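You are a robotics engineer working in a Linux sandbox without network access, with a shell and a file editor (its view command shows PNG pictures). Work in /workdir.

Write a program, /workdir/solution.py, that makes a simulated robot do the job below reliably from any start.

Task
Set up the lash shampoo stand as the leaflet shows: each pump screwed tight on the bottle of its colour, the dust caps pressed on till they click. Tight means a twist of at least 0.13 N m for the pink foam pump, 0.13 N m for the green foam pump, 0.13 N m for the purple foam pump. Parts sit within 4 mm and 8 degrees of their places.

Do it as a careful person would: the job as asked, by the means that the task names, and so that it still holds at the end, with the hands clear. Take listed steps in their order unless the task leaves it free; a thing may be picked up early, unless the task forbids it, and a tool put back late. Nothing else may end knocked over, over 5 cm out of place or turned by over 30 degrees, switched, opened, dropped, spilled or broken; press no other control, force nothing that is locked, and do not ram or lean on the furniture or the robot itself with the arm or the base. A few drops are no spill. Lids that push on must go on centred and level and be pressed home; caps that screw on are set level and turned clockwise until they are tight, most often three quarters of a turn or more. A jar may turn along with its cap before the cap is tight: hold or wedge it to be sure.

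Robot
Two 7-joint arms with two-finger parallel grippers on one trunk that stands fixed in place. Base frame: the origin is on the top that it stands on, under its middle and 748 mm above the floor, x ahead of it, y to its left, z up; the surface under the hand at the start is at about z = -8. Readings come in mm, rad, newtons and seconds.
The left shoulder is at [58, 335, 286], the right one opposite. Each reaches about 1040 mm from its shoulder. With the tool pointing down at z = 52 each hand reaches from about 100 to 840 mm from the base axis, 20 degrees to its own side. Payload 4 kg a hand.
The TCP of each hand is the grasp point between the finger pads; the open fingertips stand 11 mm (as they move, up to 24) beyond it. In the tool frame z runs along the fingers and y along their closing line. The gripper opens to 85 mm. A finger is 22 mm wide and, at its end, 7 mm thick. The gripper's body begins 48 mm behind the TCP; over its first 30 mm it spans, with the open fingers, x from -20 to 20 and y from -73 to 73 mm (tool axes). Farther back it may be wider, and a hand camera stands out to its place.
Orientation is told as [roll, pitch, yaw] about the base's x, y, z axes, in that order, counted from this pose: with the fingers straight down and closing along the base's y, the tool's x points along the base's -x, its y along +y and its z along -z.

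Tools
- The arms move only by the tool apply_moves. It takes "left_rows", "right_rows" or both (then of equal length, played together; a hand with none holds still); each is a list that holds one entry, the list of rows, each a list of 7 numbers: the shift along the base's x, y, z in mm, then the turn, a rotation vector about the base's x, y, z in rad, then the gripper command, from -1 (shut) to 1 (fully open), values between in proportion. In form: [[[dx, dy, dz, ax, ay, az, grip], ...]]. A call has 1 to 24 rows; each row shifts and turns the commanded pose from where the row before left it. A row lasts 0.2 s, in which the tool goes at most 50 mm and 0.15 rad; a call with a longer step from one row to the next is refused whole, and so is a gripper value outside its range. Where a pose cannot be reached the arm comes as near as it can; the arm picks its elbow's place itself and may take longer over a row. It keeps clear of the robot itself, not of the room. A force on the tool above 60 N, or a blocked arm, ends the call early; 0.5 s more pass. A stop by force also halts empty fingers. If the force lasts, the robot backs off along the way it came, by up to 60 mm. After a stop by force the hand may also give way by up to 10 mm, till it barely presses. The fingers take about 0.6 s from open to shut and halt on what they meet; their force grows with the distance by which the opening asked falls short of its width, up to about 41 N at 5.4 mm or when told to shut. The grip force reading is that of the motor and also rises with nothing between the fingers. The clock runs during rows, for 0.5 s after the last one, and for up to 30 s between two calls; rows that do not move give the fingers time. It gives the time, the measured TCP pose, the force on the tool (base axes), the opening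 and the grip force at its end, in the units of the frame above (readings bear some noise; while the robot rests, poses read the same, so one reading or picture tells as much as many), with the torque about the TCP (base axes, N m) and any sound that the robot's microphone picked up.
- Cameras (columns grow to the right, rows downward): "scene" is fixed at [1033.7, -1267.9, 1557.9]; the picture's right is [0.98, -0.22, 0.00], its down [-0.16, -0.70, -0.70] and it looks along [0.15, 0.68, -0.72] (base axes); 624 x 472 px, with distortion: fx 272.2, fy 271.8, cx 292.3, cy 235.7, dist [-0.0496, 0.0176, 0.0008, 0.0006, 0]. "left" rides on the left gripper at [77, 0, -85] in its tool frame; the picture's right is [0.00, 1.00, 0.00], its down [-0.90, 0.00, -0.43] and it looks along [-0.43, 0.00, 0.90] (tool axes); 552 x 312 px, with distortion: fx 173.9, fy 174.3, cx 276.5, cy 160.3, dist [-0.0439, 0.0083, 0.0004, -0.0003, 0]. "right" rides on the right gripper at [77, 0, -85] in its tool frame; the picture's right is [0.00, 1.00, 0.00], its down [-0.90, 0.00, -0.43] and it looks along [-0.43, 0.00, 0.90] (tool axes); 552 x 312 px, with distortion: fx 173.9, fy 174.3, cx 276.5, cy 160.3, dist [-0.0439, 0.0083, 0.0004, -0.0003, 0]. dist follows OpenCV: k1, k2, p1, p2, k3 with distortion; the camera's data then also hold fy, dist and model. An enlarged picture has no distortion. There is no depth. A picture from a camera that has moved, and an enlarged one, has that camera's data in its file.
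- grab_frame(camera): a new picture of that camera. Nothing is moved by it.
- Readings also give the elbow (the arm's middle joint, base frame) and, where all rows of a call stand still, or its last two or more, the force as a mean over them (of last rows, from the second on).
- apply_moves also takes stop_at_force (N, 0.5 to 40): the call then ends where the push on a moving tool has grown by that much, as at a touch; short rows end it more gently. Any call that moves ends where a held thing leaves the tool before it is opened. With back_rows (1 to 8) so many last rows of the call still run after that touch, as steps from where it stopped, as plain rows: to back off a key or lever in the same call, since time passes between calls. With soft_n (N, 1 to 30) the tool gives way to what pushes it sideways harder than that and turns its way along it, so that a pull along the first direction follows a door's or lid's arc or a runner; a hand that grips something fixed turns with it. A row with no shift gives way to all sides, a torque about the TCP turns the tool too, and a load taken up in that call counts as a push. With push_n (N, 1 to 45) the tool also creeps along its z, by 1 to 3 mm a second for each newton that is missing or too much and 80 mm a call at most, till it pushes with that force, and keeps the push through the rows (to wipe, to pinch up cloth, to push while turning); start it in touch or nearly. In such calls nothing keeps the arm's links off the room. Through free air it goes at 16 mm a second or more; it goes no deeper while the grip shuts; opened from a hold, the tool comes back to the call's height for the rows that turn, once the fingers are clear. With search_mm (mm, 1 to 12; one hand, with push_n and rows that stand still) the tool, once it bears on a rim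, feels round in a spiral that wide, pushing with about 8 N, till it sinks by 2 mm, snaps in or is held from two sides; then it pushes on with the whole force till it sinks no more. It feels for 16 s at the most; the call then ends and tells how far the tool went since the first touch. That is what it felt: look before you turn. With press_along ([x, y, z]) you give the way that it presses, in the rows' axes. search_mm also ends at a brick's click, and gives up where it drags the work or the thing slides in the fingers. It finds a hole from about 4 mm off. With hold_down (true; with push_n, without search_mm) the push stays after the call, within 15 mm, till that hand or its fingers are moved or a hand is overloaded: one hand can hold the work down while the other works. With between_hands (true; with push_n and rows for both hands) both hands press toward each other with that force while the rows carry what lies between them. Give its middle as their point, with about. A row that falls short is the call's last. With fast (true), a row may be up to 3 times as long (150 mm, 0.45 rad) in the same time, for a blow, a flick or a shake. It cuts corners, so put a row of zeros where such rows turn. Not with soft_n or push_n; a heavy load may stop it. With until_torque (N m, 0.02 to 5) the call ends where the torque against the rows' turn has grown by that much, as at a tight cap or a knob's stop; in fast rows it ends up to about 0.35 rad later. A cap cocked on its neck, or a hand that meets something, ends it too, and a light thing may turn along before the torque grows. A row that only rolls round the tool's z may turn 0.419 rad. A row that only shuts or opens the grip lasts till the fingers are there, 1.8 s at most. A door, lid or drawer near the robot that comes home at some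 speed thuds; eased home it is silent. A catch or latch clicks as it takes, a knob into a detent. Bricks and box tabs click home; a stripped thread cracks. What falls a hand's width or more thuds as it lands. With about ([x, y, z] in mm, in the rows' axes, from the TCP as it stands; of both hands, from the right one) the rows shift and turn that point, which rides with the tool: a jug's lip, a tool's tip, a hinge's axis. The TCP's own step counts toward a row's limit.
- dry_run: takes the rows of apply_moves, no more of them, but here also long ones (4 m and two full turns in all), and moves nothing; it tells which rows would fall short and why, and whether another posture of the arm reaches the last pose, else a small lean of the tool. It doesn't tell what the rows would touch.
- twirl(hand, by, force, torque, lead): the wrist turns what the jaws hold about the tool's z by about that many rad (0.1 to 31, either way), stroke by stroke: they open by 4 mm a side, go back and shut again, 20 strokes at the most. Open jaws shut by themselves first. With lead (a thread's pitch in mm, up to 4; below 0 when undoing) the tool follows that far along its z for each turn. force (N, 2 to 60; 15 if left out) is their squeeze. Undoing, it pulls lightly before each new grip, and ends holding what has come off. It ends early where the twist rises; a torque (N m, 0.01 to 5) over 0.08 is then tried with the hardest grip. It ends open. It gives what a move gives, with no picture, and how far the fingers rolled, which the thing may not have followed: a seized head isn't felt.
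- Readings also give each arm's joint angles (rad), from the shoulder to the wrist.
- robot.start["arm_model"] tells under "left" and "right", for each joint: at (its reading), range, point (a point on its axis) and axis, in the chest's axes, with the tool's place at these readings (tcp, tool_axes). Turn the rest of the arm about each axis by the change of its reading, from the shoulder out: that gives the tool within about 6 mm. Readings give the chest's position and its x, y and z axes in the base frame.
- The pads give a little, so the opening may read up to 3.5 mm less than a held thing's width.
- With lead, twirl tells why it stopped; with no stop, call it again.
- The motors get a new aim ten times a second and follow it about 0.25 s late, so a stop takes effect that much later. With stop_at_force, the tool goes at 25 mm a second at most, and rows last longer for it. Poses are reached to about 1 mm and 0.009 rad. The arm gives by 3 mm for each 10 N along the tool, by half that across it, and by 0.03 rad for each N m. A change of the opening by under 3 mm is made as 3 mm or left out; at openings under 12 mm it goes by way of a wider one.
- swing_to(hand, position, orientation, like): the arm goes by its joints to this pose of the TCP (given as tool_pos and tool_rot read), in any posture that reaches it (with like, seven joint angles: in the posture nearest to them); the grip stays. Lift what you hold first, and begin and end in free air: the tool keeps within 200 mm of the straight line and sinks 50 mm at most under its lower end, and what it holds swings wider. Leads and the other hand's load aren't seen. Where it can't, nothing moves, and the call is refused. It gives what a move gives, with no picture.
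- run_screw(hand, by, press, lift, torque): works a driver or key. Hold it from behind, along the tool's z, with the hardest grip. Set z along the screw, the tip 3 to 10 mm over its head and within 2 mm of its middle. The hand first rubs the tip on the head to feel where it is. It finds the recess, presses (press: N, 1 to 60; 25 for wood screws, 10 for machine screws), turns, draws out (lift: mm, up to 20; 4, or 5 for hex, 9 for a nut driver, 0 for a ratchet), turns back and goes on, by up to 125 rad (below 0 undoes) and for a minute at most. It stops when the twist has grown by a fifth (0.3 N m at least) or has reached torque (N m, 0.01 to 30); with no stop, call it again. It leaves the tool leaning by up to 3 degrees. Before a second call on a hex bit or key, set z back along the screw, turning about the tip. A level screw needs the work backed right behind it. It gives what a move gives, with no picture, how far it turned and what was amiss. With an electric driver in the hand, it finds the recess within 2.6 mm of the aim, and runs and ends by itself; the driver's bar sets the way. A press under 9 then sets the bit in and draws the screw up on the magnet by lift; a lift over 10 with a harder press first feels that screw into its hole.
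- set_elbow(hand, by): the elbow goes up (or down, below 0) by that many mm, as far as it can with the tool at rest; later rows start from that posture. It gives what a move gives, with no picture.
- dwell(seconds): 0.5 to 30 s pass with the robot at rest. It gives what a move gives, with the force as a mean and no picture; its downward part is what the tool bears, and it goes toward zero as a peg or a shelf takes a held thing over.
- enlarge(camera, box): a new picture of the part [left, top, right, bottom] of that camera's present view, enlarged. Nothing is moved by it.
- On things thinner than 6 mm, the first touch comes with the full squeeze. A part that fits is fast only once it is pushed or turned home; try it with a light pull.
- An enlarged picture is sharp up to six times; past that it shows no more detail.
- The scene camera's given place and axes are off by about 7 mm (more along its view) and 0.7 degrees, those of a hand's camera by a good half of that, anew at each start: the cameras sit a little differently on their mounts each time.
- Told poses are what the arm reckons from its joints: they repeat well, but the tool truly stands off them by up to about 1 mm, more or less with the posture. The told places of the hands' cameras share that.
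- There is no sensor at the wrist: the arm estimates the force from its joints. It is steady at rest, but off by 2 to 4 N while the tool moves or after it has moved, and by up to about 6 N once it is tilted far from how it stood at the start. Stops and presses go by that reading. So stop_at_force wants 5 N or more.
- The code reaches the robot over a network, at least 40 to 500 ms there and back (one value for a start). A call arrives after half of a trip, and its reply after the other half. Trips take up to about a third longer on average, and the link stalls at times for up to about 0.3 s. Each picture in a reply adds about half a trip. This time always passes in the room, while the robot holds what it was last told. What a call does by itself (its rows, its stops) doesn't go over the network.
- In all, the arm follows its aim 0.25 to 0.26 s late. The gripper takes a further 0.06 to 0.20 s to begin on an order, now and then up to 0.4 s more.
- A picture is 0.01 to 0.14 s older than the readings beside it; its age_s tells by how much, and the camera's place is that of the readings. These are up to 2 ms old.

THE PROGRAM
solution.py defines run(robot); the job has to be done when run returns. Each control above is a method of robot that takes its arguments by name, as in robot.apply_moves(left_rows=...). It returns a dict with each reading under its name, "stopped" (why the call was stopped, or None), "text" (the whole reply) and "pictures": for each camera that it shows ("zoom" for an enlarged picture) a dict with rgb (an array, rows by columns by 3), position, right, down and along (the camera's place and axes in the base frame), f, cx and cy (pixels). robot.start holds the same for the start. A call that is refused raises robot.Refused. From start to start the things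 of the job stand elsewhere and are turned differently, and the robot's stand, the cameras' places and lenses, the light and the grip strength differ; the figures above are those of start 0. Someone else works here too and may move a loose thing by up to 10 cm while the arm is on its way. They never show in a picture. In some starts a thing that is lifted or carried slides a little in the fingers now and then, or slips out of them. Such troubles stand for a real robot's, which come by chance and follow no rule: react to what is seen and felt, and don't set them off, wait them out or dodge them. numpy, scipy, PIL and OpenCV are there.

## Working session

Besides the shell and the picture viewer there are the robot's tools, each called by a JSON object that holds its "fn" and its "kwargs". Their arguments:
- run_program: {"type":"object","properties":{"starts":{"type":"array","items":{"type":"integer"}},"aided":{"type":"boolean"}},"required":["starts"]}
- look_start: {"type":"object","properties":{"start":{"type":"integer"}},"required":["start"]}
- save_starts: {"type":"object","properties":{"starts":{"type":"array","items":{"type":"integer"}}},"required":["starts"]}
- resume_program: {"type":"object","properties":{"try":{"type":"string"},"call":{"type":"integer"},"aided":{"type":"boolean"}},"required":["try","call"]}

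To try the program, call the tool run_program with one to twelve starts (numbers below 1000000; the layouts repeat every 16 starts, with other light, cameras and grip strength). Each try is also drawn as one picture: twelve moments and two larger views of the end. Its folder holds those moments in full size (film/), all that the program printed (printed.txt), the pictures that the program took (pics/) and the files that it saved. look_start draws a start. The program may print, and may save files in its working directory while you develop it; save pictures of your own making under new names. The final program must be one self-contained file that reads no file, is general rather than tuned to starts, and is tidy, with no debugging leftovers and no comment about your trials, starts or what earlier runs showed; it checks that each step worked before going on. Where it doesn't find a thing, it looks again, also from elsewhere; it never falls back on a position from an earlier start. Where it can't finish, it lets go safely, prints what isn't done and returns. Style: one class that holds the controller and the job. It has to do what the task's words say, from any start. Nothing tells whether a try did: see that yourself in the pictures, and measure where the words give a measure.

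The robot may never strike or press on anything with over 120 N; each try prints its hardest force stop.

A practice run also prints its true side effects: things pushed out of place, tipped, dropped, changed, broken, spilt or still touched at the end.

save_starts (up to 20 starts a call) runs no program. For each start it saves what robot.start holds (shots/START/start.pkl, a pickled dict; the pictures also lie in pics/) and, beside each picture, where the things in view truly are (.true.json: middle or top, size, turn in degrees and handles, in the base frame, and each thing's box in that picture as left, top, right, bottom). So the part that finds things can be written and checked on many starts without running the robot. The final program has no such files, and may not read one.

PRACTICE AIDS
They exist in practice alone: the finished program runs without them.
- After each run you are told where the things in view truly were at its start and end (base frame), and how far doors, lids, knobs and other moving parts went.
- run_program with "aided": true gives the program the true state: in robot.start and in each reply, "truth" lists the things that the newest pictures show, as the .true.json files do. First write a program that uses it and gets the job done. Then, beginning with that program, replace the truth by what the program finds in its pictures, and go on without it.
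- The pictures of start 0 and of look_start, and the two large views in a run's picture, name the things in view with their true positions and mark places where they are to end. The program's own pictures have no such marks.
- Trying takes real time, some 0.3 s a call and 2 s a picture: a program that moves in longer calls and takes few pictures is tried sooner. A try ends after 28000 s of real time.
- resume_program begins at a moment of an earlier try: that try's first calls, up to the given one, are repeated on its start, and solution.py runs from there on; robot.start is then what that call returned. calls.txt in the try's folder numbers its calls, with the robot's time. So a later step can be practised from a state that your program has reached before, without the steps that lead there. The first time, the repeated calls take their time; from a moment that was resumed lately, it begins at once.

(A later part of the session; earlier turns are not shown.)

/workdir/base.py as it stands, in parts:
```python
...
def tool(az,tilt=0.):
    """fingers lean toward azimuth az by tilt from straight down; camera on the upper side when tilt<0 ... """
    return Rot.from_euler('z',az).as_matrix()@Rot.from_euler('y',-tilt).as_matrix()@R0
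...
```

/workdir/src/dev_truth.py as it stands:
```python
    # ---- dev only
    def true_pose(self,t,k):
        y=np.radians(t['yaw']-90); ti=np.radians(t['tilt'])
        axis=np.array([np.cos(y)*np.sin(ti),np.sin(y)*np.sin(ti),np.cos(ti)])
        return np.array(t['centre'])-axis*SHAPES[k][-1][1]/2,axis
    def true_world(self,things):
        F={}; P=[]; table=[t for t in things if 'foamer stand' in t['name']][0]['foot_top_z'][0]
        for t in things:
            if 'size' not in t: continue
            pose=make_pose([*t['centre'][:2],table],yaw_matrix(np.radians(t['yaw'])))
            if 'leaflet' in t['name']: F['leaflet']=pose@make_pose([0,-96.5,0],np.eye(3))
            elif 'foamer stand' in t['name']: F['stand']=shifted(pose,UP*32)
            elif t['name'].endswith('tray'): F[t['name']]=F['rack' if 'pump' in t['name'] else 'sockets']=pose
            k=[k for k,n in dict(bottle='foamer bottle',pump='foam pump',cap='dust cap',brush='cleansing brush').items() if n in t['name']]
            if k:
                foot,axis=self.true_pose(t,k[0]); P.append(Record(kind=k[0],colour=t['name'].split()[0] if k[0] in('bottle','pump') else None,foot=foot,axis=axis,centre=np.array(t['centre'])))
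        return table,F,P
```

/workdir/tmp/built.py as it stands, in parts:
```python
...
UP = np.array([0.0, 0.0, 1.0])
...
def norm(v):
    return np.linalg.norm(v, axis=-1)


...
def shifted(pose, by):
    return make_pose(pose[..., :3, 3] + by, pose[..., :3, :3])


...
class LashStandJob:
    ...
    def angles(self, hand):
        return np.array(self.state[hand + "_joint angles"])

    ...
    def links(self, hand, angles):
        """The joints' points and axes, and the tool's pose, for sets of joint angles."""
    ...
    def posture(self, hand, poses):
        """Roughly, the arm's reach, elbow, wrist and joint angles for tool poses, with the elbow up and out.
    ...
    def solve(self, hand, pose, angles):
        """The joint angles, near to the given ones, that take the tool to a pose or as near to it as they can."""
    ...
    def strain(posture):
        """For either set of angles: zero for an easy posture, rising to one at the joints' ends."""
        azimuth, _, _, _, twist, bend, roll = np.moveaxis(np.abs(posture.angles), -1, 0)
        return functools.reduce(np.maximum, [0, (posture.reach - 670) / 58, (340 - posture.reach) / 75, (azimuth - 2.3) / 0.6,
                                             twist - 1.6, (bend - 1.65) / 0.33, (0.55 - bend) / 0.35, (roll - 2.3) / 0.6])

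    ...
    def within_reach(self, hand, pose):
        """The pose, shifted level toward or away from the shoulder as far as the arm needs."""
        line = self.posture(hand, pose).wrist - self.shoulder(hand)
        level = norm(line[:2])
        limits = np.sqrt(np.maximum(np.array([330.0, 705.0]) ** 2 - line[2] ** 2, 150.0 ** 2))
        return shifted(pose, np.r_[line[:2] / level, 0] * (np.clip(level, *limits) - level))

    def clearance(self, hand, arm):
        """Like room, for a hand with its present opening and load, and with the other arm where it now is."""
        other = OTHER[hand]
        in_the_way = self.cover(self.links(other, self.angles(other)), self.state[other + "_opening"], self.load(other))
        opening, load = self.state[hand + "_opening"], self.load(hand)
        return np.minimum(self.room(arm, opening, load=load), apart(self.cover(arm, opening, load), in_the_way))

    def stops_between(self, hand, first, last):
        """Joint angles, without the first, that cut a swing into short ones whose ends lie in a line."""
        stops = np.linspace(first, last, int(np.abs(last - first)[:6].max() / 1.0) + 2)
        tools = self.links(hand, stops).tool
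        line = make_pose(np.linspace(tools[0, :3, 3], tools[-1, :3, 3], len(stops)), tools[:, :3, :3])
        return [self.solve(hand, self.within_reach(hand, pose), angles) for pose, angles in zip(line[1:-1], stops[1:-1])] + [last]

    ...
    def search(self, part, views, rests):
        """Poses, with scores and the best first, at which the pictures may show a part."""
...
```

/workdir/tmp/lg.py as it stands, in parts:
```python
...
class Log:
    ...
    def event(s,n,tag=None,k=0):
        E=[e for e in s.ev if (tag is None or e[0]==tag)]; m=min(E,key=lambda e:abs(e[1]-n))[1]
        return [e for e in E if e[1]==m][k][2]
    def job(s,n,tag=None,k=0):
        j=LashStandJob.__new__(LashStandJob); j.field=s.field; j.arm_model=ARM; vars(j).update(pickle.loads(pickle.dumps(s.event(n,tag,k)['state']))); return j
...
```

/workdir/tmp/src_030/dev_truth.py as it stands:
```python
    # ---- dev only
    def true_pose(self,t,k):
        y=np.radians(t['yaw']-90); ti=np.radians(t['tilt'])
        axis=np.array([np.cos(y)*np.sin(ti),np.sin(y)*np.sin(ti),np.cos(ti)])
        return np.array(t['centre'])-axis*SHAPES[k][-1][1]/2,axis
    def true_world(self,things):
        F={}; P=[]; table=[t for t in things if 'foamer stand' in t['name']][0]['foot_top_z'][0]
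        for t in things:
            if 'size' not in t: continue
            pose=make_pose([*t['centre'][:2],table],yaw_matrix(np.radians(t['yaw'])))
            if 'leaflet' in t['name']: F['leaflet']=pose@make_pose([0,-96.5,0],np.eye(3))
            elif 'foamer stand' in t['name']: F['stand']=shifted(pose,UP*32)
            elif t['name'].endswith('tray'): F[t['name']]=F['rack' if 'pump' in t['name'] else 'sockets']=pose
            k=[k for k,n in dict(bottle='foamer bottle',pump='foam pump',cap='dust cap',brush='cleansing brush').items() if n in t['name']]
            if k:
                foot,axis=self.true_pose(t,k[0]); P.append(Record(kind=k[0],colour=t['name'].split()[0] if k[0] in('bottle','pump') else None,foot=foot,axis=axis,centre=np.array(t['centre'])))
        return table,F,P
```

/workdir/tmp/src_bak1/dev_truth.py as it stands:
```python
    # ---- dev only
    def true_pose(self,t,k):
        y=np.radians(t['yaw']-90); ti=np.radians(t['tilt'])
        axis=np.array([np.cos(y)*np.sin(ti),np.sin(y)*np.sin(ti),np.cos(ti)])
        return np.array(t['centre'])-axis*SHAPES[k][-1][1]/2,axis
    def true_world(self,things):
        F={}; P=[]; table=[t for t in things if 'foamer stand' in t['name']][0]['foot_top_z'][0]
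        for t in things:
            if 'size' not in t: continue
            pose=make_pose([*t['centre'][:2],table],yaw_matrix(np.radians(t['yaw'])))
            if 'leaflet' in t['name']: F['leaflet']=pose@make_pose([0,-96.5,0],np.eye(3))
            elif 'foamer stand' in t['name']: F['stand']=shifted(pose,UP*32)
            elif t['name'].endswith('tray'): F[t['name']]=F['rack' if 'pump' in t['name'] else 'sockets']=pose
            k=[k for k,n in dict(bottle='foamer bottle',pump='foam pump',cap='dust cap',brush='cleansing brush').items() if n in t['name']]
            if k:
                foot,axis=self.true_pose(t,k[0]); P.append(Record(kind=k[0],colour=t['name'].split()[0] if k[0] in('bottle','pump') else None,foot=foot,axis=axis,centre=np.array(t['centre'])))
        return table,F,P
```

View /workdir/tmp/m.png

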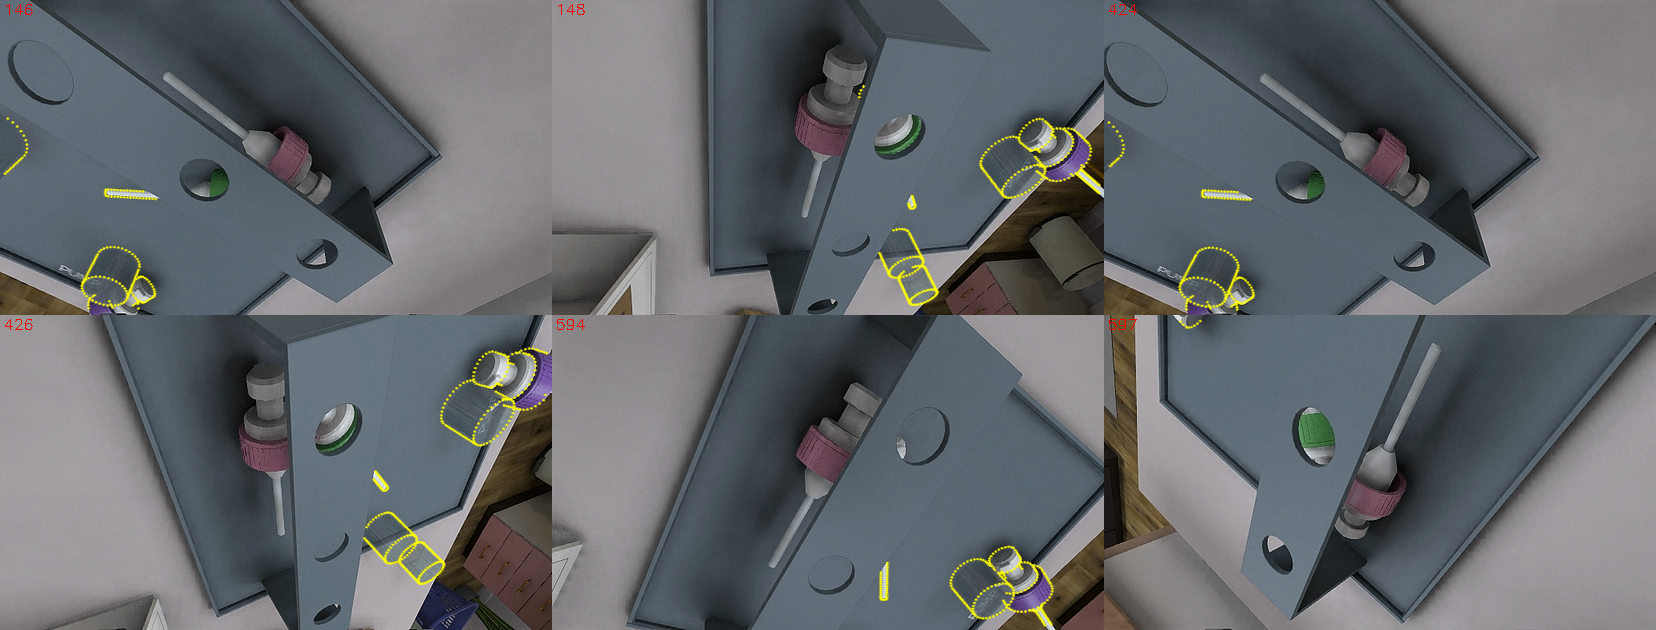

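```bash
cd /workdir && sed -n '50,90p;222,240p;252,325p' runs/034_start71/log.txt | cut -c1-210; echo; sed -n '258,296p' runs/034_start68/log.txt | cut -c1-210
```

```text
[208 308s cpu39]  recognise green bottle 4.0 [206, 208] True 0.42 col 1.00 [608.8 331.4  60. ] moved [-0.9 -0.2 -2.5] err [-0.2 -0.6 -1.5] tilt 0/0 yaw 71.0
[208 308s cpu39]  recognise purple pump 2.0 [206, 208] True 0.47 col 1.00 [532.5 428.4  17.7] moved [-0.1  0.2 -1.3] err [ 0.5  0.2 -0.2] tilt 106/106 yaw -138.0
[208 308s cpu39] == install pink bottle
[208 308s cpu39] locate pink bottle
[212 315s cpu39]  recognise pink bottle 4.0 [210, 212] True 0.48 col 1.00 [627.5  54.7  58.3] moved [ 0.2  0.6 -2.1] err [ 0.5 -0.3 -1.2] tilt 0/0 yaw 38.0
[212 315s cpu39]  recognise brush 2.0 [210, 212] True 0.45 col 1.00 [574.    4.4  61.2] moved [-0.8 -0.1  0.6] err [ 0.  -0.6  0.4] tilt 0/0 yaw 87.0
[212 315s cpu40] grasp left st62 sl0 side1 d6 c1.0 [ 0.  0. 45.]
[217 320s cpu40] confirm 0.46 moved [ 0.6 -0.  -0.3] err [ 1.1 -0.3 -1.5] tilt 0/0 yaw 38.0
[223 328s cpu40] jaws 30.0 39.6 56.2
[225 329s cpu40] hold slid 0.8 scores 0.29 0.31 w 39.6 err [ 1.3  0.1 -0.9] tilt 0/1 yaw 38.0
[225 329s cpu40] carry left
[226 332s cpu40]     posture off [0.14, -0.0, 0.05, -0.02, -0.03, 0.01, 0.08] [-0.3  1.  -0.5  1.1  0.4  1.2 -0.9]
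[226 332s cpu40]     ! ['stopped (left hand): the held thing left the tool'] [677.4, 280.2, 111.8] [-0.3, 5.1, 1.3]
Setback: the pink bottle slipped out of the fingers.
[226 332s cpu40] back_off
[227 333s cpu40] == install pink bottle
[227 333s cpu40] locate pink bottle
[238 353s cpu42]  search pink bottle 4 [(0.46, [691.0, 247.0, 17.0], 0.0)]
[242 362s cpu42]  recognise pink bottle 4.0 [240, 242] True 0.53 col 1.00 [691.1 247.4  17.1] moved [ 0.1 -0.   0.3] err [-0. -0.  1.] tilt 90/90 yaw -175.0
[242 362s cpu42] grasp left st62 sl65 side1 d16 c4.2 [ 0.  0. 85.]
[248 374s cpu42] confirm 0.49 moved [ 0.1  0.1 -0.2] err [0.1 0.1 0.8] tilt 90/90 yaw -175.0
[254 381s cpu42] jaws 30.0 39.6 54.9
[258 385s cpu43] hold slid 0.6 scores 0.27 0.28 w 39.6 err [0.7 0.2 0.5] tilt 90/90 yaw -175.0
[258 385s cpu43] carry left
[263 400s cpu43]  hold slid 1.0 scores 0.18 0.18 w 39.6 err [-0.4  1.5  1. ] tilt 0/0 yaw -12.0
[264 400s cpu43]  stand moved 1.4 score 0.38 err [-0.6  0.2  0.2] tilt 0/0 yaw -165.0
[264 400s cpu43] insert left
[268 407s cpu43]     ! ['stopped in row 7 (left hand): F'] [671.4, 365.2, 73.2] [-1.1, 0.9, 2.7]
[269 408s cpu43]     ! ['stopped in row 2 (left hand): F'] [671.2, 365.0, 73.2] [-0.1, -0.4, 2.8]
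[269 408s cpu43] let_go left
[272 412s cpu43] locate pink bottle
[277 419s cpu43]  recognise pink bottle 4.0 [275, 277] True 0.37 col 1.00 [674.2 350.6  60.1] moved [ 0.3  0.2 -2.2] err [ 0.2  0.6 -1.4] tilt 0/0 yaw -12.0
[277 419s cpu43]  recognise purple pump 2.0 [275, 277] True 0.37 col 1.00 [533.1 428.9  18. ] moved [0.6 0.5 0.3] err [1.2 0.7 0.2] tilt 106/106 yaw -138.0
[277 419s cpu44] == install purple pump
[277 419s cpu44] locate purple pump
[281 425s cpu44]  recognise purple pump 4.0 [279, 281] True 0.45 col 1.00 [532.7 428.5  18.2] moved [-0.5 -0.4  0.2] err [0.7 0.3 0.4] tilt 106/106 yaw -138.0
[281 425s cpu44] grasp left st77 sl78 side1 d16 c6.2 [ 0.  0. 85.]
[286 436s cpu44] confirm 0.38 moved [ 0.3 -0.2 -0.3] err [0.9 0.1 0. ] tilt 106/106 yaw -138.0
[292 443s cpu44] jaws 27.0 36.1 54.4
[296 446s cpu45] hold slid 0.8 scores 0.27 0.27 w 36.1 err [ 0.1  0.2 -0.8] tilt 106/106 yaw -138.0
[296 446s cpu45] carry left
[797 1289s cpu67]     ! ['stopped in row 1 (left hand): F'] [678.7, 351.8, 131.7] [1.9, -0.2, 1.7]
[797 1289s cpu67] let_go left
[800 1293s cpu67] locate cap
[805 1299s cpu67]  recognise cap 4.0 [803, 805] True 0.28 col 1.00 [680.3 351.9 122.4] moved [1.5 0.1 1.4] err [ 0.3 -0.1  0. ] tilt 0/0 yaw 57.0
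[805 1299s cpu68] == install cap
[805 1299s cpu68] locate cap
[809 1305s cpu68]  recognise cap 4.0 [807, 809] True 0.40 col 1.00 [586.1 644.   21.7] moved [-0.  -0.2 -1.4] err [ 0.1 -0.  -0.7] tilt 0/0 yaw 3.0
[809 1305s cpu68] grasp left st21 sl0 side1 d10 c2.7 [ 0.  0. 45.]
[813 1312s cpu68] confirm 0.02 moved [-0.3 -0.2  0.2] err [-61.2   5.8  -0.6] tilt 0/0 yaw 74.0
Setback: the cap is no longer where it was.
[813 1312s cpu68] back_off
[814 1314s cpu69] == install cap
[814 1314s cpu69] locate cap
[819 1320s cpu69]  recognise cap 4.0 [817, 819] True 0.33 col 1.00 [647.4 637.7  21.5] moved [ 0.4  0.3 -0.5] err [ 0.4 -0.3 -0.9] tilt 0/0 yaw 74.0
[819 1320s cpu69]  recognise cap 2.0 [817, 819] False 0.01 col 1.00 [587.9 640.3  21.7] moved [ 1.8 -3.7  0. ] err [-59.1   2.3  -0.7] tilt 0/0 yaw 74.0
[819 1320s cpu69] locate cap
[823 1326s cpu69]  recognise cap 4.0 [821, 823] False 0.01 col 1.00 [581.3 645.   21.8] moved [-4.8  1.   0.2] err [-65.7   7.   -0.6] tilt 0/0 yaw 74.0
[832 1343s cpu71]  search cap 4 [(0.28, [449.0, 552.0, 4.0], 0.1), (0.25, [489.0, 667.0, 21.0], 1.0), (0.19, [407.0, 625.0, 18.0], 0.1), (0.18, [723.0, 539.0, 13.0], 0.0)]
[832 1343s cpu78]  search cap 4 [(0.22, [473.0, 700.0, 45.0], 0.0), (0.18, [737.0, 569.0, 47.0], -0.1), (0.15, [486.0, 713.0, 44.0], 1.0), (0.14, [687.0, 674.0, 102.0], 0.0)]
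[863 1394s cpu79]     ! ['stopped in row 2 (left hand): F'] [613.4, 331.7, 131.8] [0.7, 0.5, 3.3]
[863 1394s cpu79] let_go left
[866 1398s cpu79] locate cap
[871 1404s cpu79]  recognise cap 4.0 [869, 871] True 0.28 col 1.00 [615.1 330.5 123.1] moved [ 0.7 -0.7  0.3] err [-0.1 -0.5  0.7] tilt 3/0 yaw 14.0
[871 1404s cpu79] == install cap
[871 1404s cpu79] locate cap
[875 1411s cpu80]  recognise cap 4.0 [873, 875] True 0.27 col 1.00 [489.7 667.2  21.6] moved [-0.2  0.4  0.4] err [ 0.7  0.2 -0.8] tilt 0/0 yaw 6.0
[875 1411s cpu80] grasp left st21 sl55 side1 d10 c5.5 [ 0.  0. 45.]
[875 1411s cpu80]    no way left [461.8 699.3 143.8] [434.3 652.4  62.3]
[875 1411s cpu80] grasp left st21 sl55 side1 d10 c4.9 [ 0.  0. 45.]
[875 1411s cpu80]    no way left [461.8 699.3 143.8] [434.3 652.4  62.3]
[875 1411s cpu80] grasp left st21 sl55 side1 d10 c5.5 [ 0.  0. 45.]
[875 1411s cpu80]    no way left [461.8 699.3 143.8] [434.3 652.4  62.3]
[875 1411s cpu80] grasp left st21 sl55 side1 d10 c5.0 [ 0.  0. 45.]
[875 1411s cpu80]    no way left [461.8 699.3 143.8] [434.3 652.4  62.3]
[875 1411s cpu80] nudge cap
[880 1424s cpu81]  jaws 1.0 0.0 50.3
[883 1430s cpu81]  back_off
[884 1431s cpu81] locate cap
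[891 1444s cpu81]  recognise cap 4.0 [889, 891] False 0.18 col 1.00 [508.8 666.9  19.4] moved [ 2.4 -0.  -2.1] err [-1.2 -1.1 -3. ] tilt 0/0 yaw 10.0
[900 1458s cpu83]  search cap 4 [(0.28, [511.0, 668.0, 23.0], 1.0), (0.21, [720.0, 828.0, 21.0], -0.1), (0.17, [738.0, 737.0, 15.0], -0.2), (0.17, [751.0, 675.0, 9.0], 0.0)]
[900 1458s cpu89]  search cap 4 [(0.22, [514.0, 515.0, 126.0], -0.1), (0.21, [693.0, 822.0, 49.0], -0.0), (0.19, [659.0, 435.0, 43.0], 0.2), (0.17, [580.0, 483.0, 117.0], 0.0)]
[904 1471s cpu89]  recognise cap 4.0 [902, 904] True 0.29 col 1.00 [510.3 668.1  21.4] moved [-0.3  0.2 -1.3] err [ 0.3  0.1 -1. ] tilt 0/0 yaw 10.0
[904 1471s cpu89] nudge cap
[907 1478s cpu90]  jaws 1.0 0.0 54.7
[910 1484s cpu90]  back_off
[911 1486s cpu90] locate cap
[917 1495s cpu90]  recognise cap 4.0 [915, 917] True 0.41 col 1.00 [501.5 689.2  22.2] moved [-6.3  5.   0.5] err [ 0.4  0.3 -0.2] tilt 2/0 yaw 10.0
[917 1495s cpu90] nudge cap
[920 1502s cpu91]  jaws 1.0 0.0 54.2
[923 1508s cpu91]  back_off
[924 1510s cpu91] locate cap
[929 1517s cpu91]  recognise cap 4.0 [927, 929] True 0.28 col 1.00 [481.6 684.1  21.5] moved [-4.4  0.3 -0.8] err [ 0.6  0.1 -0.9] tilt 0/0 yaw 6.0
[929 1517s cpu91] nudge cap
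[933 1526s cpu92]  jaws 1.0 0.0 48.4
[936 1532s cpu92]  back_off
[937 1534s cpu92] locate cap
[944 1547s cpu92]  recognise cap 4.0 [942, 944] True 0.29 col 1.00 [500.9 684.7  22.5] moved [3.2 0.4 0.6] err [-0.1 -0.3  0.1] tilt 0/0 yaw 11.0
[944 1547s cpu92] nudge cap
[949 1558s cpu93]  jaws 1.0 0.0 53.8
[950 1561s cpu93]     ! ['stopped in row 6 (left hand): F'] [437.9, 662.3, 50.4] [0.3, -0.1, 3.3]
[953 1566s cpu93]  back_off
[954 1567s cpu93] locate cap
[962 1580s cpu93]  recognise cap 4.0 [959, 962] True 0.28 col 1.00 [518.7 692.3  22. ] moved [ 2.9  1.7 -0.3] err [-0.4  0.4 -0.4] tilt 2/0 yaw 5.0
[962 1580s cpu93] grasp left st21 sl24 side1 d10 c5.3 [ 0.5 -0.6 45. ]
[966 1591s cpu94] confirm 0.20 moved [-0.8  0.6  0. ] err [-1.2  1.  -0.4] tilt 2/0 yaw 5.0
[972 1598s cpu94] jaws 30.5 34.8 24.0
[973 1599s cpu94]    ! ['stopped in row 4 (left hand): the held thing left the tool'] [522.6, 692.4, 77.6] [-1.5, -0.4, 0.6]
Setback: the cap slipped out of the fingers.
[973 1599s cpu94] back_off
[974 1601s cpu94] == install cap
[974 1601s cpu94] locate cap
[984 1618s cpu96]  search cap 4 [(0.34, [518.0, 693.0, 23.0], 1.0), (0.24, [508.0, 487.0, 16.0], 0.0), (0.23, [502.0, 509.0, 17.0], -0.1), (0.18, [740.0, 774.0, 9.0], 0.0)]
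[988 1626s cpu96]  recognise cap 4.0 [986, 988] True 0.26 col 1.00 [517.6 692.9  21.6] moved [-0.2 -0.2 -1.1] err [ 0.6 -0.1 -0.8] tilt 0/0 yaw -2.0
[988 1626s cpu96] grasp left st21 sl24 side-1 d10 c5.6 [ 0.  0. 45.]
[992 1632s cpu96] confirm 0.17 moved [-0.2 -0.1  0.2] err [ 0.4 -0.1 -0.6] tilt 0/0 yaw -2.0
[998 1639s cpu96] jaws 30.5 34.8 23.7
[1000 1640s cpu96] hold slid 0.8 scores 0.10 0.14 w 34.8 err [-0.4  0.9  0.1] tilt 2/0 yaw -2.0
[1000 1640s cpu96] carry left
[1003 1643s cpu97]  hold slid 1.6 scores 0.17 0.19 w 34.8 err [-0.3  1.3 -0.3] tilt 0/2 yaw -62.0
[1004 1643s cpu97]  stand moved 0.2 score 0.44 err [ 0.8 -0.1  0.2] tilt 0/0 yaw -163.0
[1004 1643s cpu97] insert left
[1008 1650s cpu97]     ! ['stopped in row 7 (left hand): F'] [552.4, 307.1, 133.6] [-0.1, -0.9, 3.4]
[1009 1651s cpu97]     ! ['heard: snap', 'stopped in row 2 (left hand): F'] [552.2, 306.7, 132.6] [-0.7, -0.5, 1.3]
[1010 1652s cpu97]     ! ['stopped in row 1 (left hand): F'] [552.3, 306.8, 132.5] [-1.3, 0.0, 0.7]
[1010 1652s cpu97] let_go left
[1013 1656s cpu97] locate cap
[1018 1662s cpu97]  recognise cap 4.0 [1016, 1018] True 0.28 col 1.00 [550.8 309.3 122.7] moved [ 1.3 -2.3  1.4] err [-0.3  0.4  0.3] tilt 2/0 yaw -63.0
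[1019 1662s cpu97] stand moved 0.9 score 0.46 err [-0.2  0.2  0.2] tilt 0/0 yaw -162.0
[1019 1662s cpu97] == install brush
[1019 1662s cpu97] locate brush
[1023 1669s cpu98]  recognise brush 4.0 [1021, 1023] True 0.48 col 1.00 [574.    4.5  61.9] moved [0.  0.2 0.7] err [ 0.  -0.5  1.1] tilt 0/0 yaw 87.0
[1023 1669s cpu98] grasp left st62 sl12 side-1 d6 c1.9 [ 0.  0. 45.]
[1027 1673s cpu98] confirm 0.37 moved [-0.2 -0.4 -0.3] err [-0.2 -0.8  0.8] tilt 0/0 yaw 87.0

[879 1404s cpu68]  recognise cap 4.0 [877, 879] True 0.26 col 1.00 [491.2 106.2 124.5] moved [-0.7  1.1 -1.7] err [0.2 0.2 0.1] tilt 0/0 yaw -158.0
[879 1404s cpu68] == install cap
[879 1404s cpu68] locate cap
[883 1411s cpu69]  recognise cap 4.0 [881, 883] True 0.38 col 1.00 [648.7 330.3  24.2] moved [-0.2  0.3  1.3] err [-0.3  0.3 -0.2] tilt 0/0 yaw 59.0
[883 1411s cpu69] grasp left st21 sl0 side1 d10 c2.6 [ 0.  0. 45.]
[887 1416s cpu69] confirm 0.34 moved [ 0.3 -0.8 -0.3] err [-0.  -0.5 -0.6] tilt 0/0 yaw 59.0
[893 1424s cpu69] jaws 30.5 34.8 19.1
[895 1426s cpu69] hold slid 1.2 scores 0.11 0.17 w 34.8 err [ 0.2 -0.4  0.7] tilt 1/0 yaw 59.0
[895 1426s cpu69] carry left
[896 1428s cpu69]     posture off [0.01, 0.06, 0.04, 0.07, 0.02, -0.14, -0.02] [-0.3  0.8 -0.5  1.1  0.4  1.3  0.3]
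[896 1428s cpu69]     ! ['stopped (left hand): the held thing left the tool'] [653.4, 331.1, 121.1] [2.3, 1.0, 4.0]
Setback: the cap slipped out of the fingers.
[896 1428s cpu69] back_off
[897 1430s cpu69] == install cap
[897 1430s cpu69] locate cap
[907 1449s cpu71]  search cap 4 [(0.34, [650.0, 330.0, 24.0], 1.0), (0.2, [791.0, 591.0, 7.0], 0.0), (0.19, [754.0, 222.0, 18.0], 0.0), (0.16, [786.0, 537.0, 7.0], -0.0)]
[911 1459s cpu72]  recognise cap 4.0 [909, 911] True 0.31 col 1.00 [649.7 330.4  23.3] moved [-0.1 -0.  -0.7] err [-0.3  0.4 -1.1] tilt 0/0 yaw 53.0
[911 1459s cpu72] grasp left st21 sl0 side1 d10 c2.8 [ 0.  0. 45.]
[915 1465s cpu72] confirm 0.23 moved [ 0.2 -0.1 -0.1] err [-0.   0.2 -1.2] tilt 0/0 yaw 53.0
[921 1473s cpu72] jaws 30.5 34.4 17.0
[923 1475s cpu72] hold slid 0.7 scores 0.09 0.14 w 34.4 err [-0.8 -0.4 -0.6] tilt 1/0 yaw 53.0
[923 1475s cpu72] carry left
[927 1480s cpu72]  hold slid 2.1 scores 0.09 0.15 w 34.0 err [-2.  -1.  -2.2] tilt 0/1 yaw 43.0
[928 1480s cpu72]  stand moved 0.6 score 0.40 err [ 0.4  0.8 -0.2] tilt 0/0 yaw -95.0
[928 1480s cpu72] insert left
[932 1487s cpu72]     ! ['stopped in row 7 (left hand): F'] [488.2, 37.6, 138.9] [0.9, 1.7, -0.3]
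[933 1488s cpu72]     ! ['stopped in row 2 (left hand): F'] [489.0, 37.4, 138.8] [0.5, 2.0, 0.6]
[933 1488s cpu72] let_go left
[936 1492s cpu72] locate cap
[941 1498s cpu73]  recognise cap 4.0 [939, 941] True 0.29 col 1.00 [486.6  37.6 126.1] moved [ 0.3  0.2 -0.3] err [ 0.6 -0.4  0.7] tilt 0/0 yaw 42.0
[941 1498s cpu73] press_home cap
[944 1501s cpu73]  stand moved 0.8 score 0.38 err [-0.3  1.  -0.2] tilt 0/0 yaw -95.0
[948 1508s cpu73]     ! ['heard: snap', 'stopped in row 4 (left hand): F'] [485.7, 37.2, 162.1] [-0.3, 1.4, -1.3]
[949 1509s cpu73]     ! ['stopped in row 1 (left hand): F'] [484.5, 38.2, 161.9] [0.2, 1.9, -0.5]
[950 1511s cpu73]     ! ['stopped in row 1 (left hand): F'] [485.5, 38.0, 161.8] [0.1, 1.1, -0.9]
[951 1512s cpu73]     ! ['stopped in row 1 (left hand): F'] [484.9, 38.1, 161.6] [-0.3, 1.4, -0.2]
[954 1517s cpu73]     ! ['stopped in row 2 (left hand): the held thing left the tool'] [484.6, 38.1, 205.4] [0.5, 0.7, -0.9]
[954 1517s cpu73] == install brush
[954 1517s cpu73] locate brush
```

```bash
cd /workdir && sed -n '130,152p' runs/034_start73/log.txt | cut -c1-210; grep -h "hold slid" runs/034_*/log.txt runs/030_*/printed.txt runs/02*/printed.txt | python3 -c "
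import sys,re
import numpy as np
n=0
for l in sys.stdin:
    n+=1
    s=float(re.search(r'slid ([\d.]+)',l).group(1)); m=re.search(r'err \[(.*?)\]',l)
    e=np.array(m.group(1).split(),float) if m else np.zeros(3)
    if s>4 or np.linalg.norm(e)>3.5: print(l.strip()[:130])
print(n)"
```

```text
[488 691s cpu45]  recognise pink pump 4.0 [486, 488] True 0.33 col 1.00 [538.8 -37.3  86.5] moved [ 0.5 -0.2 -1.2] err [-0.2 -0.3  0. ] tilt 0/0 yaw 18.0
[488 691s cpu45] screw pink pump
[492 702s cpu48]  confirm 0.33 moved [0.9 0.8 0.8] err [-0.1  0.1  0.3] tilt 0/0 yaw 18.0
[498 709s cpu48]  jaws 30.0 39.1 59.3
[502 718s cpu48]  team left 13 c3.5 {'hand': 'right', 'station': 55.0, 'width': 40.0, 'opening': 49.0, 'slant': np.float64(1.4311699866353502), 'side': 1, 'depth': 6, 'cost': 0.48}
[510 730s cpu48]  stroke left 2.09/2.09 [539.4 -37.8 128.5] w 29.2 [-2.3, 0.2, 15.0] Mz 0.01
[519 743s cpu48]  stroke left 2.09/2.09 [540.2 -37.7 128.2] w 29.5 [-1.8, 1.1, 14.5] Mz 0.05
[528 756s cpu48]  stroke left 2.09/2.09 [539.7 -37.5 127.2] w 29.2 [-5.9, -0.9, 16.3] Mz 0.02
[537 770s cpu48]  stroke left 2.10/2.09 [539.2 -37.6 126. ] w 29.2 [-5.7, -1.5, 15.4] Mz -0.01
[546 782s cpu48]     ! ['stopped in row 7 (left hand): the torque grew by the amount asked'] [538.9, -38.2, 125.8] [-1.8, -1.8, 0.8]
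[546 782s cpu48]  stroke left 1.10/2.09 [538.9 -38.2 125.8] w 29.5 [-1.8, -1.8, 0.8] Mz -0.19
[556 792s cpu48]  twist {} [-0.07, -0.03, -0.07, -0.01, 0.04, -0.03, -0.1] -0.03
[564 799s cpu48]     ! ['stopped in row 1 (left hand): the held thing left the tool'] [539.7, -37.6, 130.5] [-2.4, -0.2, 1.5]
[568 802s cpu48]  twist {'push_n': 15.0} [-0.04, -0.12, -0.21, -0.01, 0.04, -0.05, 0.0] -0.05
[585 818s cpu48]     ! ['stopped in row 2 (left hand): the torque grew by the amount asked'] [540.4, -37.5, 130.8] [-1.6, -2.0, 5.5]
[585 818s cpu48]  stroke left 0.02/2.09 [540.4 -37.5 130.8] w 20.4 [-1.6, -2.0, 5.5] Mz -0.23
[595 827s cpu48]  twist {} [-0.12, -0.12, -0.05, 0.02, 0.03, -0.11, -0.11] -0.04
[608 840s cpu48]     ! ['stopped in row 1 (left hand): the held thing left the tool'] [539.3, -37.4, 130.3] [-1.6, -2.2, 1.1]
[621 851s cpu48]  twist {'push_n': 15.0} [0.13, 0.07, 0.16, 0.43, 0.57, 0.75, 0.79] 0.54
[623 854s cpu48]  back_off
[629 868s cpu48]  locate pink pump
[635 877s cpu49]   recognise pink pump 4.0 [633, 635] True 0.34 col 1.00 [541.1 -37.7  82.3] moved [ 3.1 -0.1 -0.2] err [ 0.1  0.3 -0.2] tilt 0/0 yaw -171.0
[636 877s cpu49]  stand moved 1.8 score 0.52 err [ 0.3 -0.4 -0.5] tilt 0/0 yaw 141.0
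[195 334s cpu39]  hold slid 2.3 scores 0.04 0.21 w 38.8 err [ 0.1  2.5 22.8] tilt 3/2 yaw 95.0
[205 351s cpu42]  hold slid 2.3 scores 0.00 0.11 w 38.8 err [ 1.2  1.8 24. ] tilt 1/6 yaw -35.0
[321 486s cpu43]  hold slid 10.8 scores 0.07 0.33 w 38.4 err [-0.2 -1.   0.3] tilt 10/10 yaw -35.0
[646 1028s cpu56] hold slid 6.4 scores 0.20 0.28 w 36.8 err [-1.1  0.1 -1.6] tilt 106/106 yaw 83.0
[649 1037s cpu59]  hold slid 6.1 scores 0.19 0.34 w 36.8 err [-0.1 -1.1 -0.6] tilt 87/86 yaw 176.0
[866 1386s cpu68]  hold slid 2.7 scores 0.14 0.15 w 34.8 err [-0.2 -2.4  3. ] tilt 0/1 yaw -158.0
[188 282s cpu38] hold slid 3.7 scores 0.02 0.15 w 39.6 err [ 1.9 -2.1  2.4] tilt 1/0 yaw -9.0
[198 279s cpu84]  hold slid 2.4 scores 0.06 0.12 w 39.9 err [-1.9  0.9 -4.9] tilt 0/1 yaw 51.0
[737 1063s cpu107] hold slid 0.9 scores 0.22 0.24 w 36.8 err [-0.6  0.6 -3.4] tilt 90/90 yaw 113.0
[200 229s cpu33]  hold slid 1.7 scores 0.13 0.19 w 40.0 err [-2.5  0.7 -3.8] tilt 1/0 yaw 163.0
[363 471s cpu43]  hold slid 6.8 scores 0.18 0.24 w 35.9 err [-0.3  0.  -2.5] tilt 3/2 yaw -143.0
[519 722s cpu51]  hold slid 1.1 scores 0.08 0.20 w 36.5 err [-1.7  1.4  4.7] tilt 1/2 yaw 34.0
494
```

```bash
cd /workdir && cat tmp/data.py | head -40; cat > tmp/t1.py <<'E'
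exec(open('/workdir/tmp/lg.py').read())
L=Log('034_start71')
for k in range(4):
    e=L.event(875,'noway',k); j=L.job(875,'noway',k); hand,goal,then=e['hand'],e['goal'],e['then']
    onward = j.posture(hand, np.array([goal, *then]))
    costs = j.strain(onward).max(1) ** 2 + 0.05 * np.abs(onward.angles[:, 0] - j.angles(hand)).max(1)
    joints = np.array([j.angles(hand), j.solve(hand, goal, onward.angles[costs.argmin(), 0])])
    ends=j.links(hand,joints); print(np.round(joints,2).tolist(), costs, ends.tool[1,:3,3]-goal[:3,3], j.clearance(hand,ends))
    for lift in (None,0,30,60,120,190,270):
        rises = np.zeros(2) if lift is None else ends.tool[:, 2, 3].max() + lift - ends.tool[:, 2, 3]
        first, last = (j.solve(hand, j.within_reach(hand, shifted(end, UP * rise)), angles) if rise else angles for end, rise, angles in zip(ends.tool, rises, joints))
        stops = [joints[0]]
        for corner in (first, last, joints[1]):
            stops += j.stops_between(hand, stops[-1], corner) if norm(corner - stops[-1]) > 0 else []
        print(lift,[round(j.clearance(hand,j.links(hand,np.linspace(a,b,30))).min(),1) for a,b in zip(stops,stops[1:])])
E
python3 tmp/t1.py; grep -c "no way" runs/034_*/log.txt; grep -h "dry run\|REFUSED" runs/034_*/log.txt | cut -c1-300
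```

```text
import sys,json,pickle,time,glob,os
sys.path.insert(0,'/workdir')
FILES=[f for f in sorted(os.listdir('/workdir/src')) if f[0].isdigit()]
open('/workdir/tmp/built.py','w').write(''.join(open('/workdir/src/'+f).read() for f in FILES))
exec(compile(open('/workdir/tmp/built.py').read(),'/workdir/tmp/built.py','exec'))
exec('class LashStandJob(LashStandJob):\n'+open('/workdir/src/dev_truth.py').read())
from mont import mont
np.set_printoptions(precision=2,suppress=True,linewidth=200)
def load(path):
    D=pickle.load(open(path if path.endswith('.pkl') else f'/workdir/runs/{path}/data.pkl','rb'))
    for v in D['wide']+D['close']+D['stand']+[v for p in D['parts'] for v in p[3]]: v.rgb=cv2.imdecode(v.rgb,1); job(D).prepare(v)
    return D
bgr=lambda v:np.ascontiguousarray(v.rgb[...,::-1])

RUNS=['026_start0']+[f'027_start{i}' for i in range(17,29)]
def job(D):
    return LashStandJob(Record(start=dict(D['start'],pictures={},arm_model=ARM)))
def draw(j,v,kind,pose,skip=(),im=None,z=1):
    im=cv2.resize(bgr(v),None,fx=z,fy=z,interpolation=cv2.INTER_CUBIC) if im is None else im
    e=j.visible_edges(v,kind,pose,skip)
    for p in j.project(v,e[:,:3]): cv2.circle(im,tuple(np.rint(((p+.5)*z-.5)*16).astype(int)),10,(0,255,255),-1,cv2.LINE_AA,4)
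    return im
RUNS2=[f'028_start{i}' for i in (45,62,47,32,33,36,37,40,42)]
ARM=pickle.load(open('/workdir/shots/0/start.pkl','rb'))['arm_model']
[[-1.31, 0.88, -0.48, 1.33, -0.25, 1.12, -1.36], [-1.48, 0.98, -0.51, 2.36, 0.54, -0.78, 0.53]] [1.27 0.52] [ 0. -0. -0.] [49.68 13.12]
None [np.float64(29.1), np.float64(-5.4)]
0 [np.float64(48.6), np.float64(38.4), np.float64(3.7)]
30 [np.float64(49.7), np.float64(71.9), np.float64(63.0), np.float64(4.7)]
60 [np.float64(49.7), np.float64(73.2), np.float64(63.0), np.float64(5.2)]
120 [np.float64(49.7), np.float64(77.2), np.float64(73.2), np.float64(5.7)]
190 [np.float64(49.7), np.float64(97.5), np.float64(81.2), np.float64(63.0), np.float64(5.1)]
270 [np.float64(49.7), np.float64(120.5), np.float64(111.8), np.float64(63.0), np.float64(3.1)]
[[-1.31, 0.88, -0.48, 1.33, -0.25, 1.12, -1.36], [-1.48, 0.98, -0.51, 2.36, 0.54, -0.78, 0.53]] [1.27 0.52] [ 0. -0. -0.] [49.68 13.12]
None [np.float64(29.1), np.float64(-5.4)]
0 [np.float64(48.6), np.float64(38.4), np.float64(3.7)]
30 [np.float64(49.7), np.float64(71.9), np.float64(63.0), np.float64(4.7)]
60 [np.float64(49.7), np.float64(73.2), np.float64(63.0), np.float64(5.2)]
120 [np.float64(49.7), np.float64(77.2), np.float64(73.2), np.float64(5.7)]
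190 [np.float64(49.7), np.float64(97.5), np.float64(81.2), np.float64(63.0), np.float64(5.1)]
270 [np.float64(49.7), np.float64(120.5), np.float64(111.8), np.float64(63.0), np.float64(3.1)]
[[-1.31, 0.88, -0.48, 1.33, -0.25, 1.12, -1.36], [-1.48, 0.98, -0.51, 2.36, 0.54, -0.78, 0.53]] [1.27 0.52] [ 0. -0. -0.] [49.68 13.12]
None [np.float64(29.1), np.float64(-5.4)]
0 [np.float64(48.6), np.float64(38.4), np.float64(3.7)]
30 [np.float64(49.7), np.float64(71.9), np.float64(63.0), np.float64(4.7)]
60 [np.float64(49.7), np.float64(73.2), np.float64(63.0), np.float64(5.2)]
120 [np.float64(49.7), np.float64(77.2), np.float64(73.2), np.float64(5.7)]
190 [np.float64(49.7), np.float64(97.5), np.float64(81.2), np.float64(63.0), np.float64(5.1)]
270 [np.float64(49.7), np.float64(120.5), np.float64(111.8), np.float64(63.0), np.float64(3.1)]
[[-1.31, 0.88, -0.48, 1.33, -0.25, 1.12, -1.36], [-1.48, 0.98, -0.51, 2.36, 0.54, -0.78, 0.53]] [1.27 0.52] [ 0. -0. -0.] [49.68 13.12]
None [np.float64(29.1), np.float64(-5.4)]
0 [np.float64(48.6), np.float64(38.4), np.float64(3.7)]
30 [np.float64(49.7), np.float64(71.9), np.float64(63.0), np.float64(4.7)]
60 [np.float64(49.7), np.float64(73.2), np.float64(63.0), np.float64(5.2)]
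120 [np.float64(49.7), np.float64(77.2), np.float64(73.2), np.float64(5.7)]
190 [np.float64(49.7), np.float64(97.5), np.float64(81.2), np.float64(63.0), np.float64(5.1)]
270 [np.float64(49.7), np.float64(120.5), np.float64(111.8), np.float64(63.0), np.float64(3.1)]
runs/034_start65/log.txt:4
runs/034_start66/log.txt:0
runs/034_start67/log.txt:0
runs/034_start68/log.txt:1
runs/034_start69/log.txt:0
runs/034_start71/log.txt:6
runs/034_start72/log.txt:4
runs/034_start73/log.txt:0
runs/034_start79/log.txt:0
[224 333s cpu52]     REFUSED swing_to [  73.3 -161.1  150.9] [ 1.3  0.5 -0.9  2.2  0.5  1.3 -2.2] it found no way there; nothing moved
[320 494s cpu67]     REFUSED swing_to [ 34.6   5.8 263. ] [ 1.5  0.4 -0.9  1.8  0.7  1.6  2.6] it found no way there; nothing moved
[300 455s cpu45]     REFUSED swing_to [578.  365.7 253.9] [-0.7  0.3 -0.5  2.2  0.9 -0.3 -0.2] it found no way there; nothing moved
[833 1471s cpu167]     REFUSED swing_to [555.3  11.4 112.1] [-0.2  0.9 -0.8  1.9  1.5 -0.1 -0.5] it found no way there; nothing moved
[1358 2334s cpu190]    REFUSED swing_to [ 153.5 -220.1  121.2] [ 1.4  1.  -0.5  1.   0.7  1.6  0.5] it found no way there; nothing moved
```

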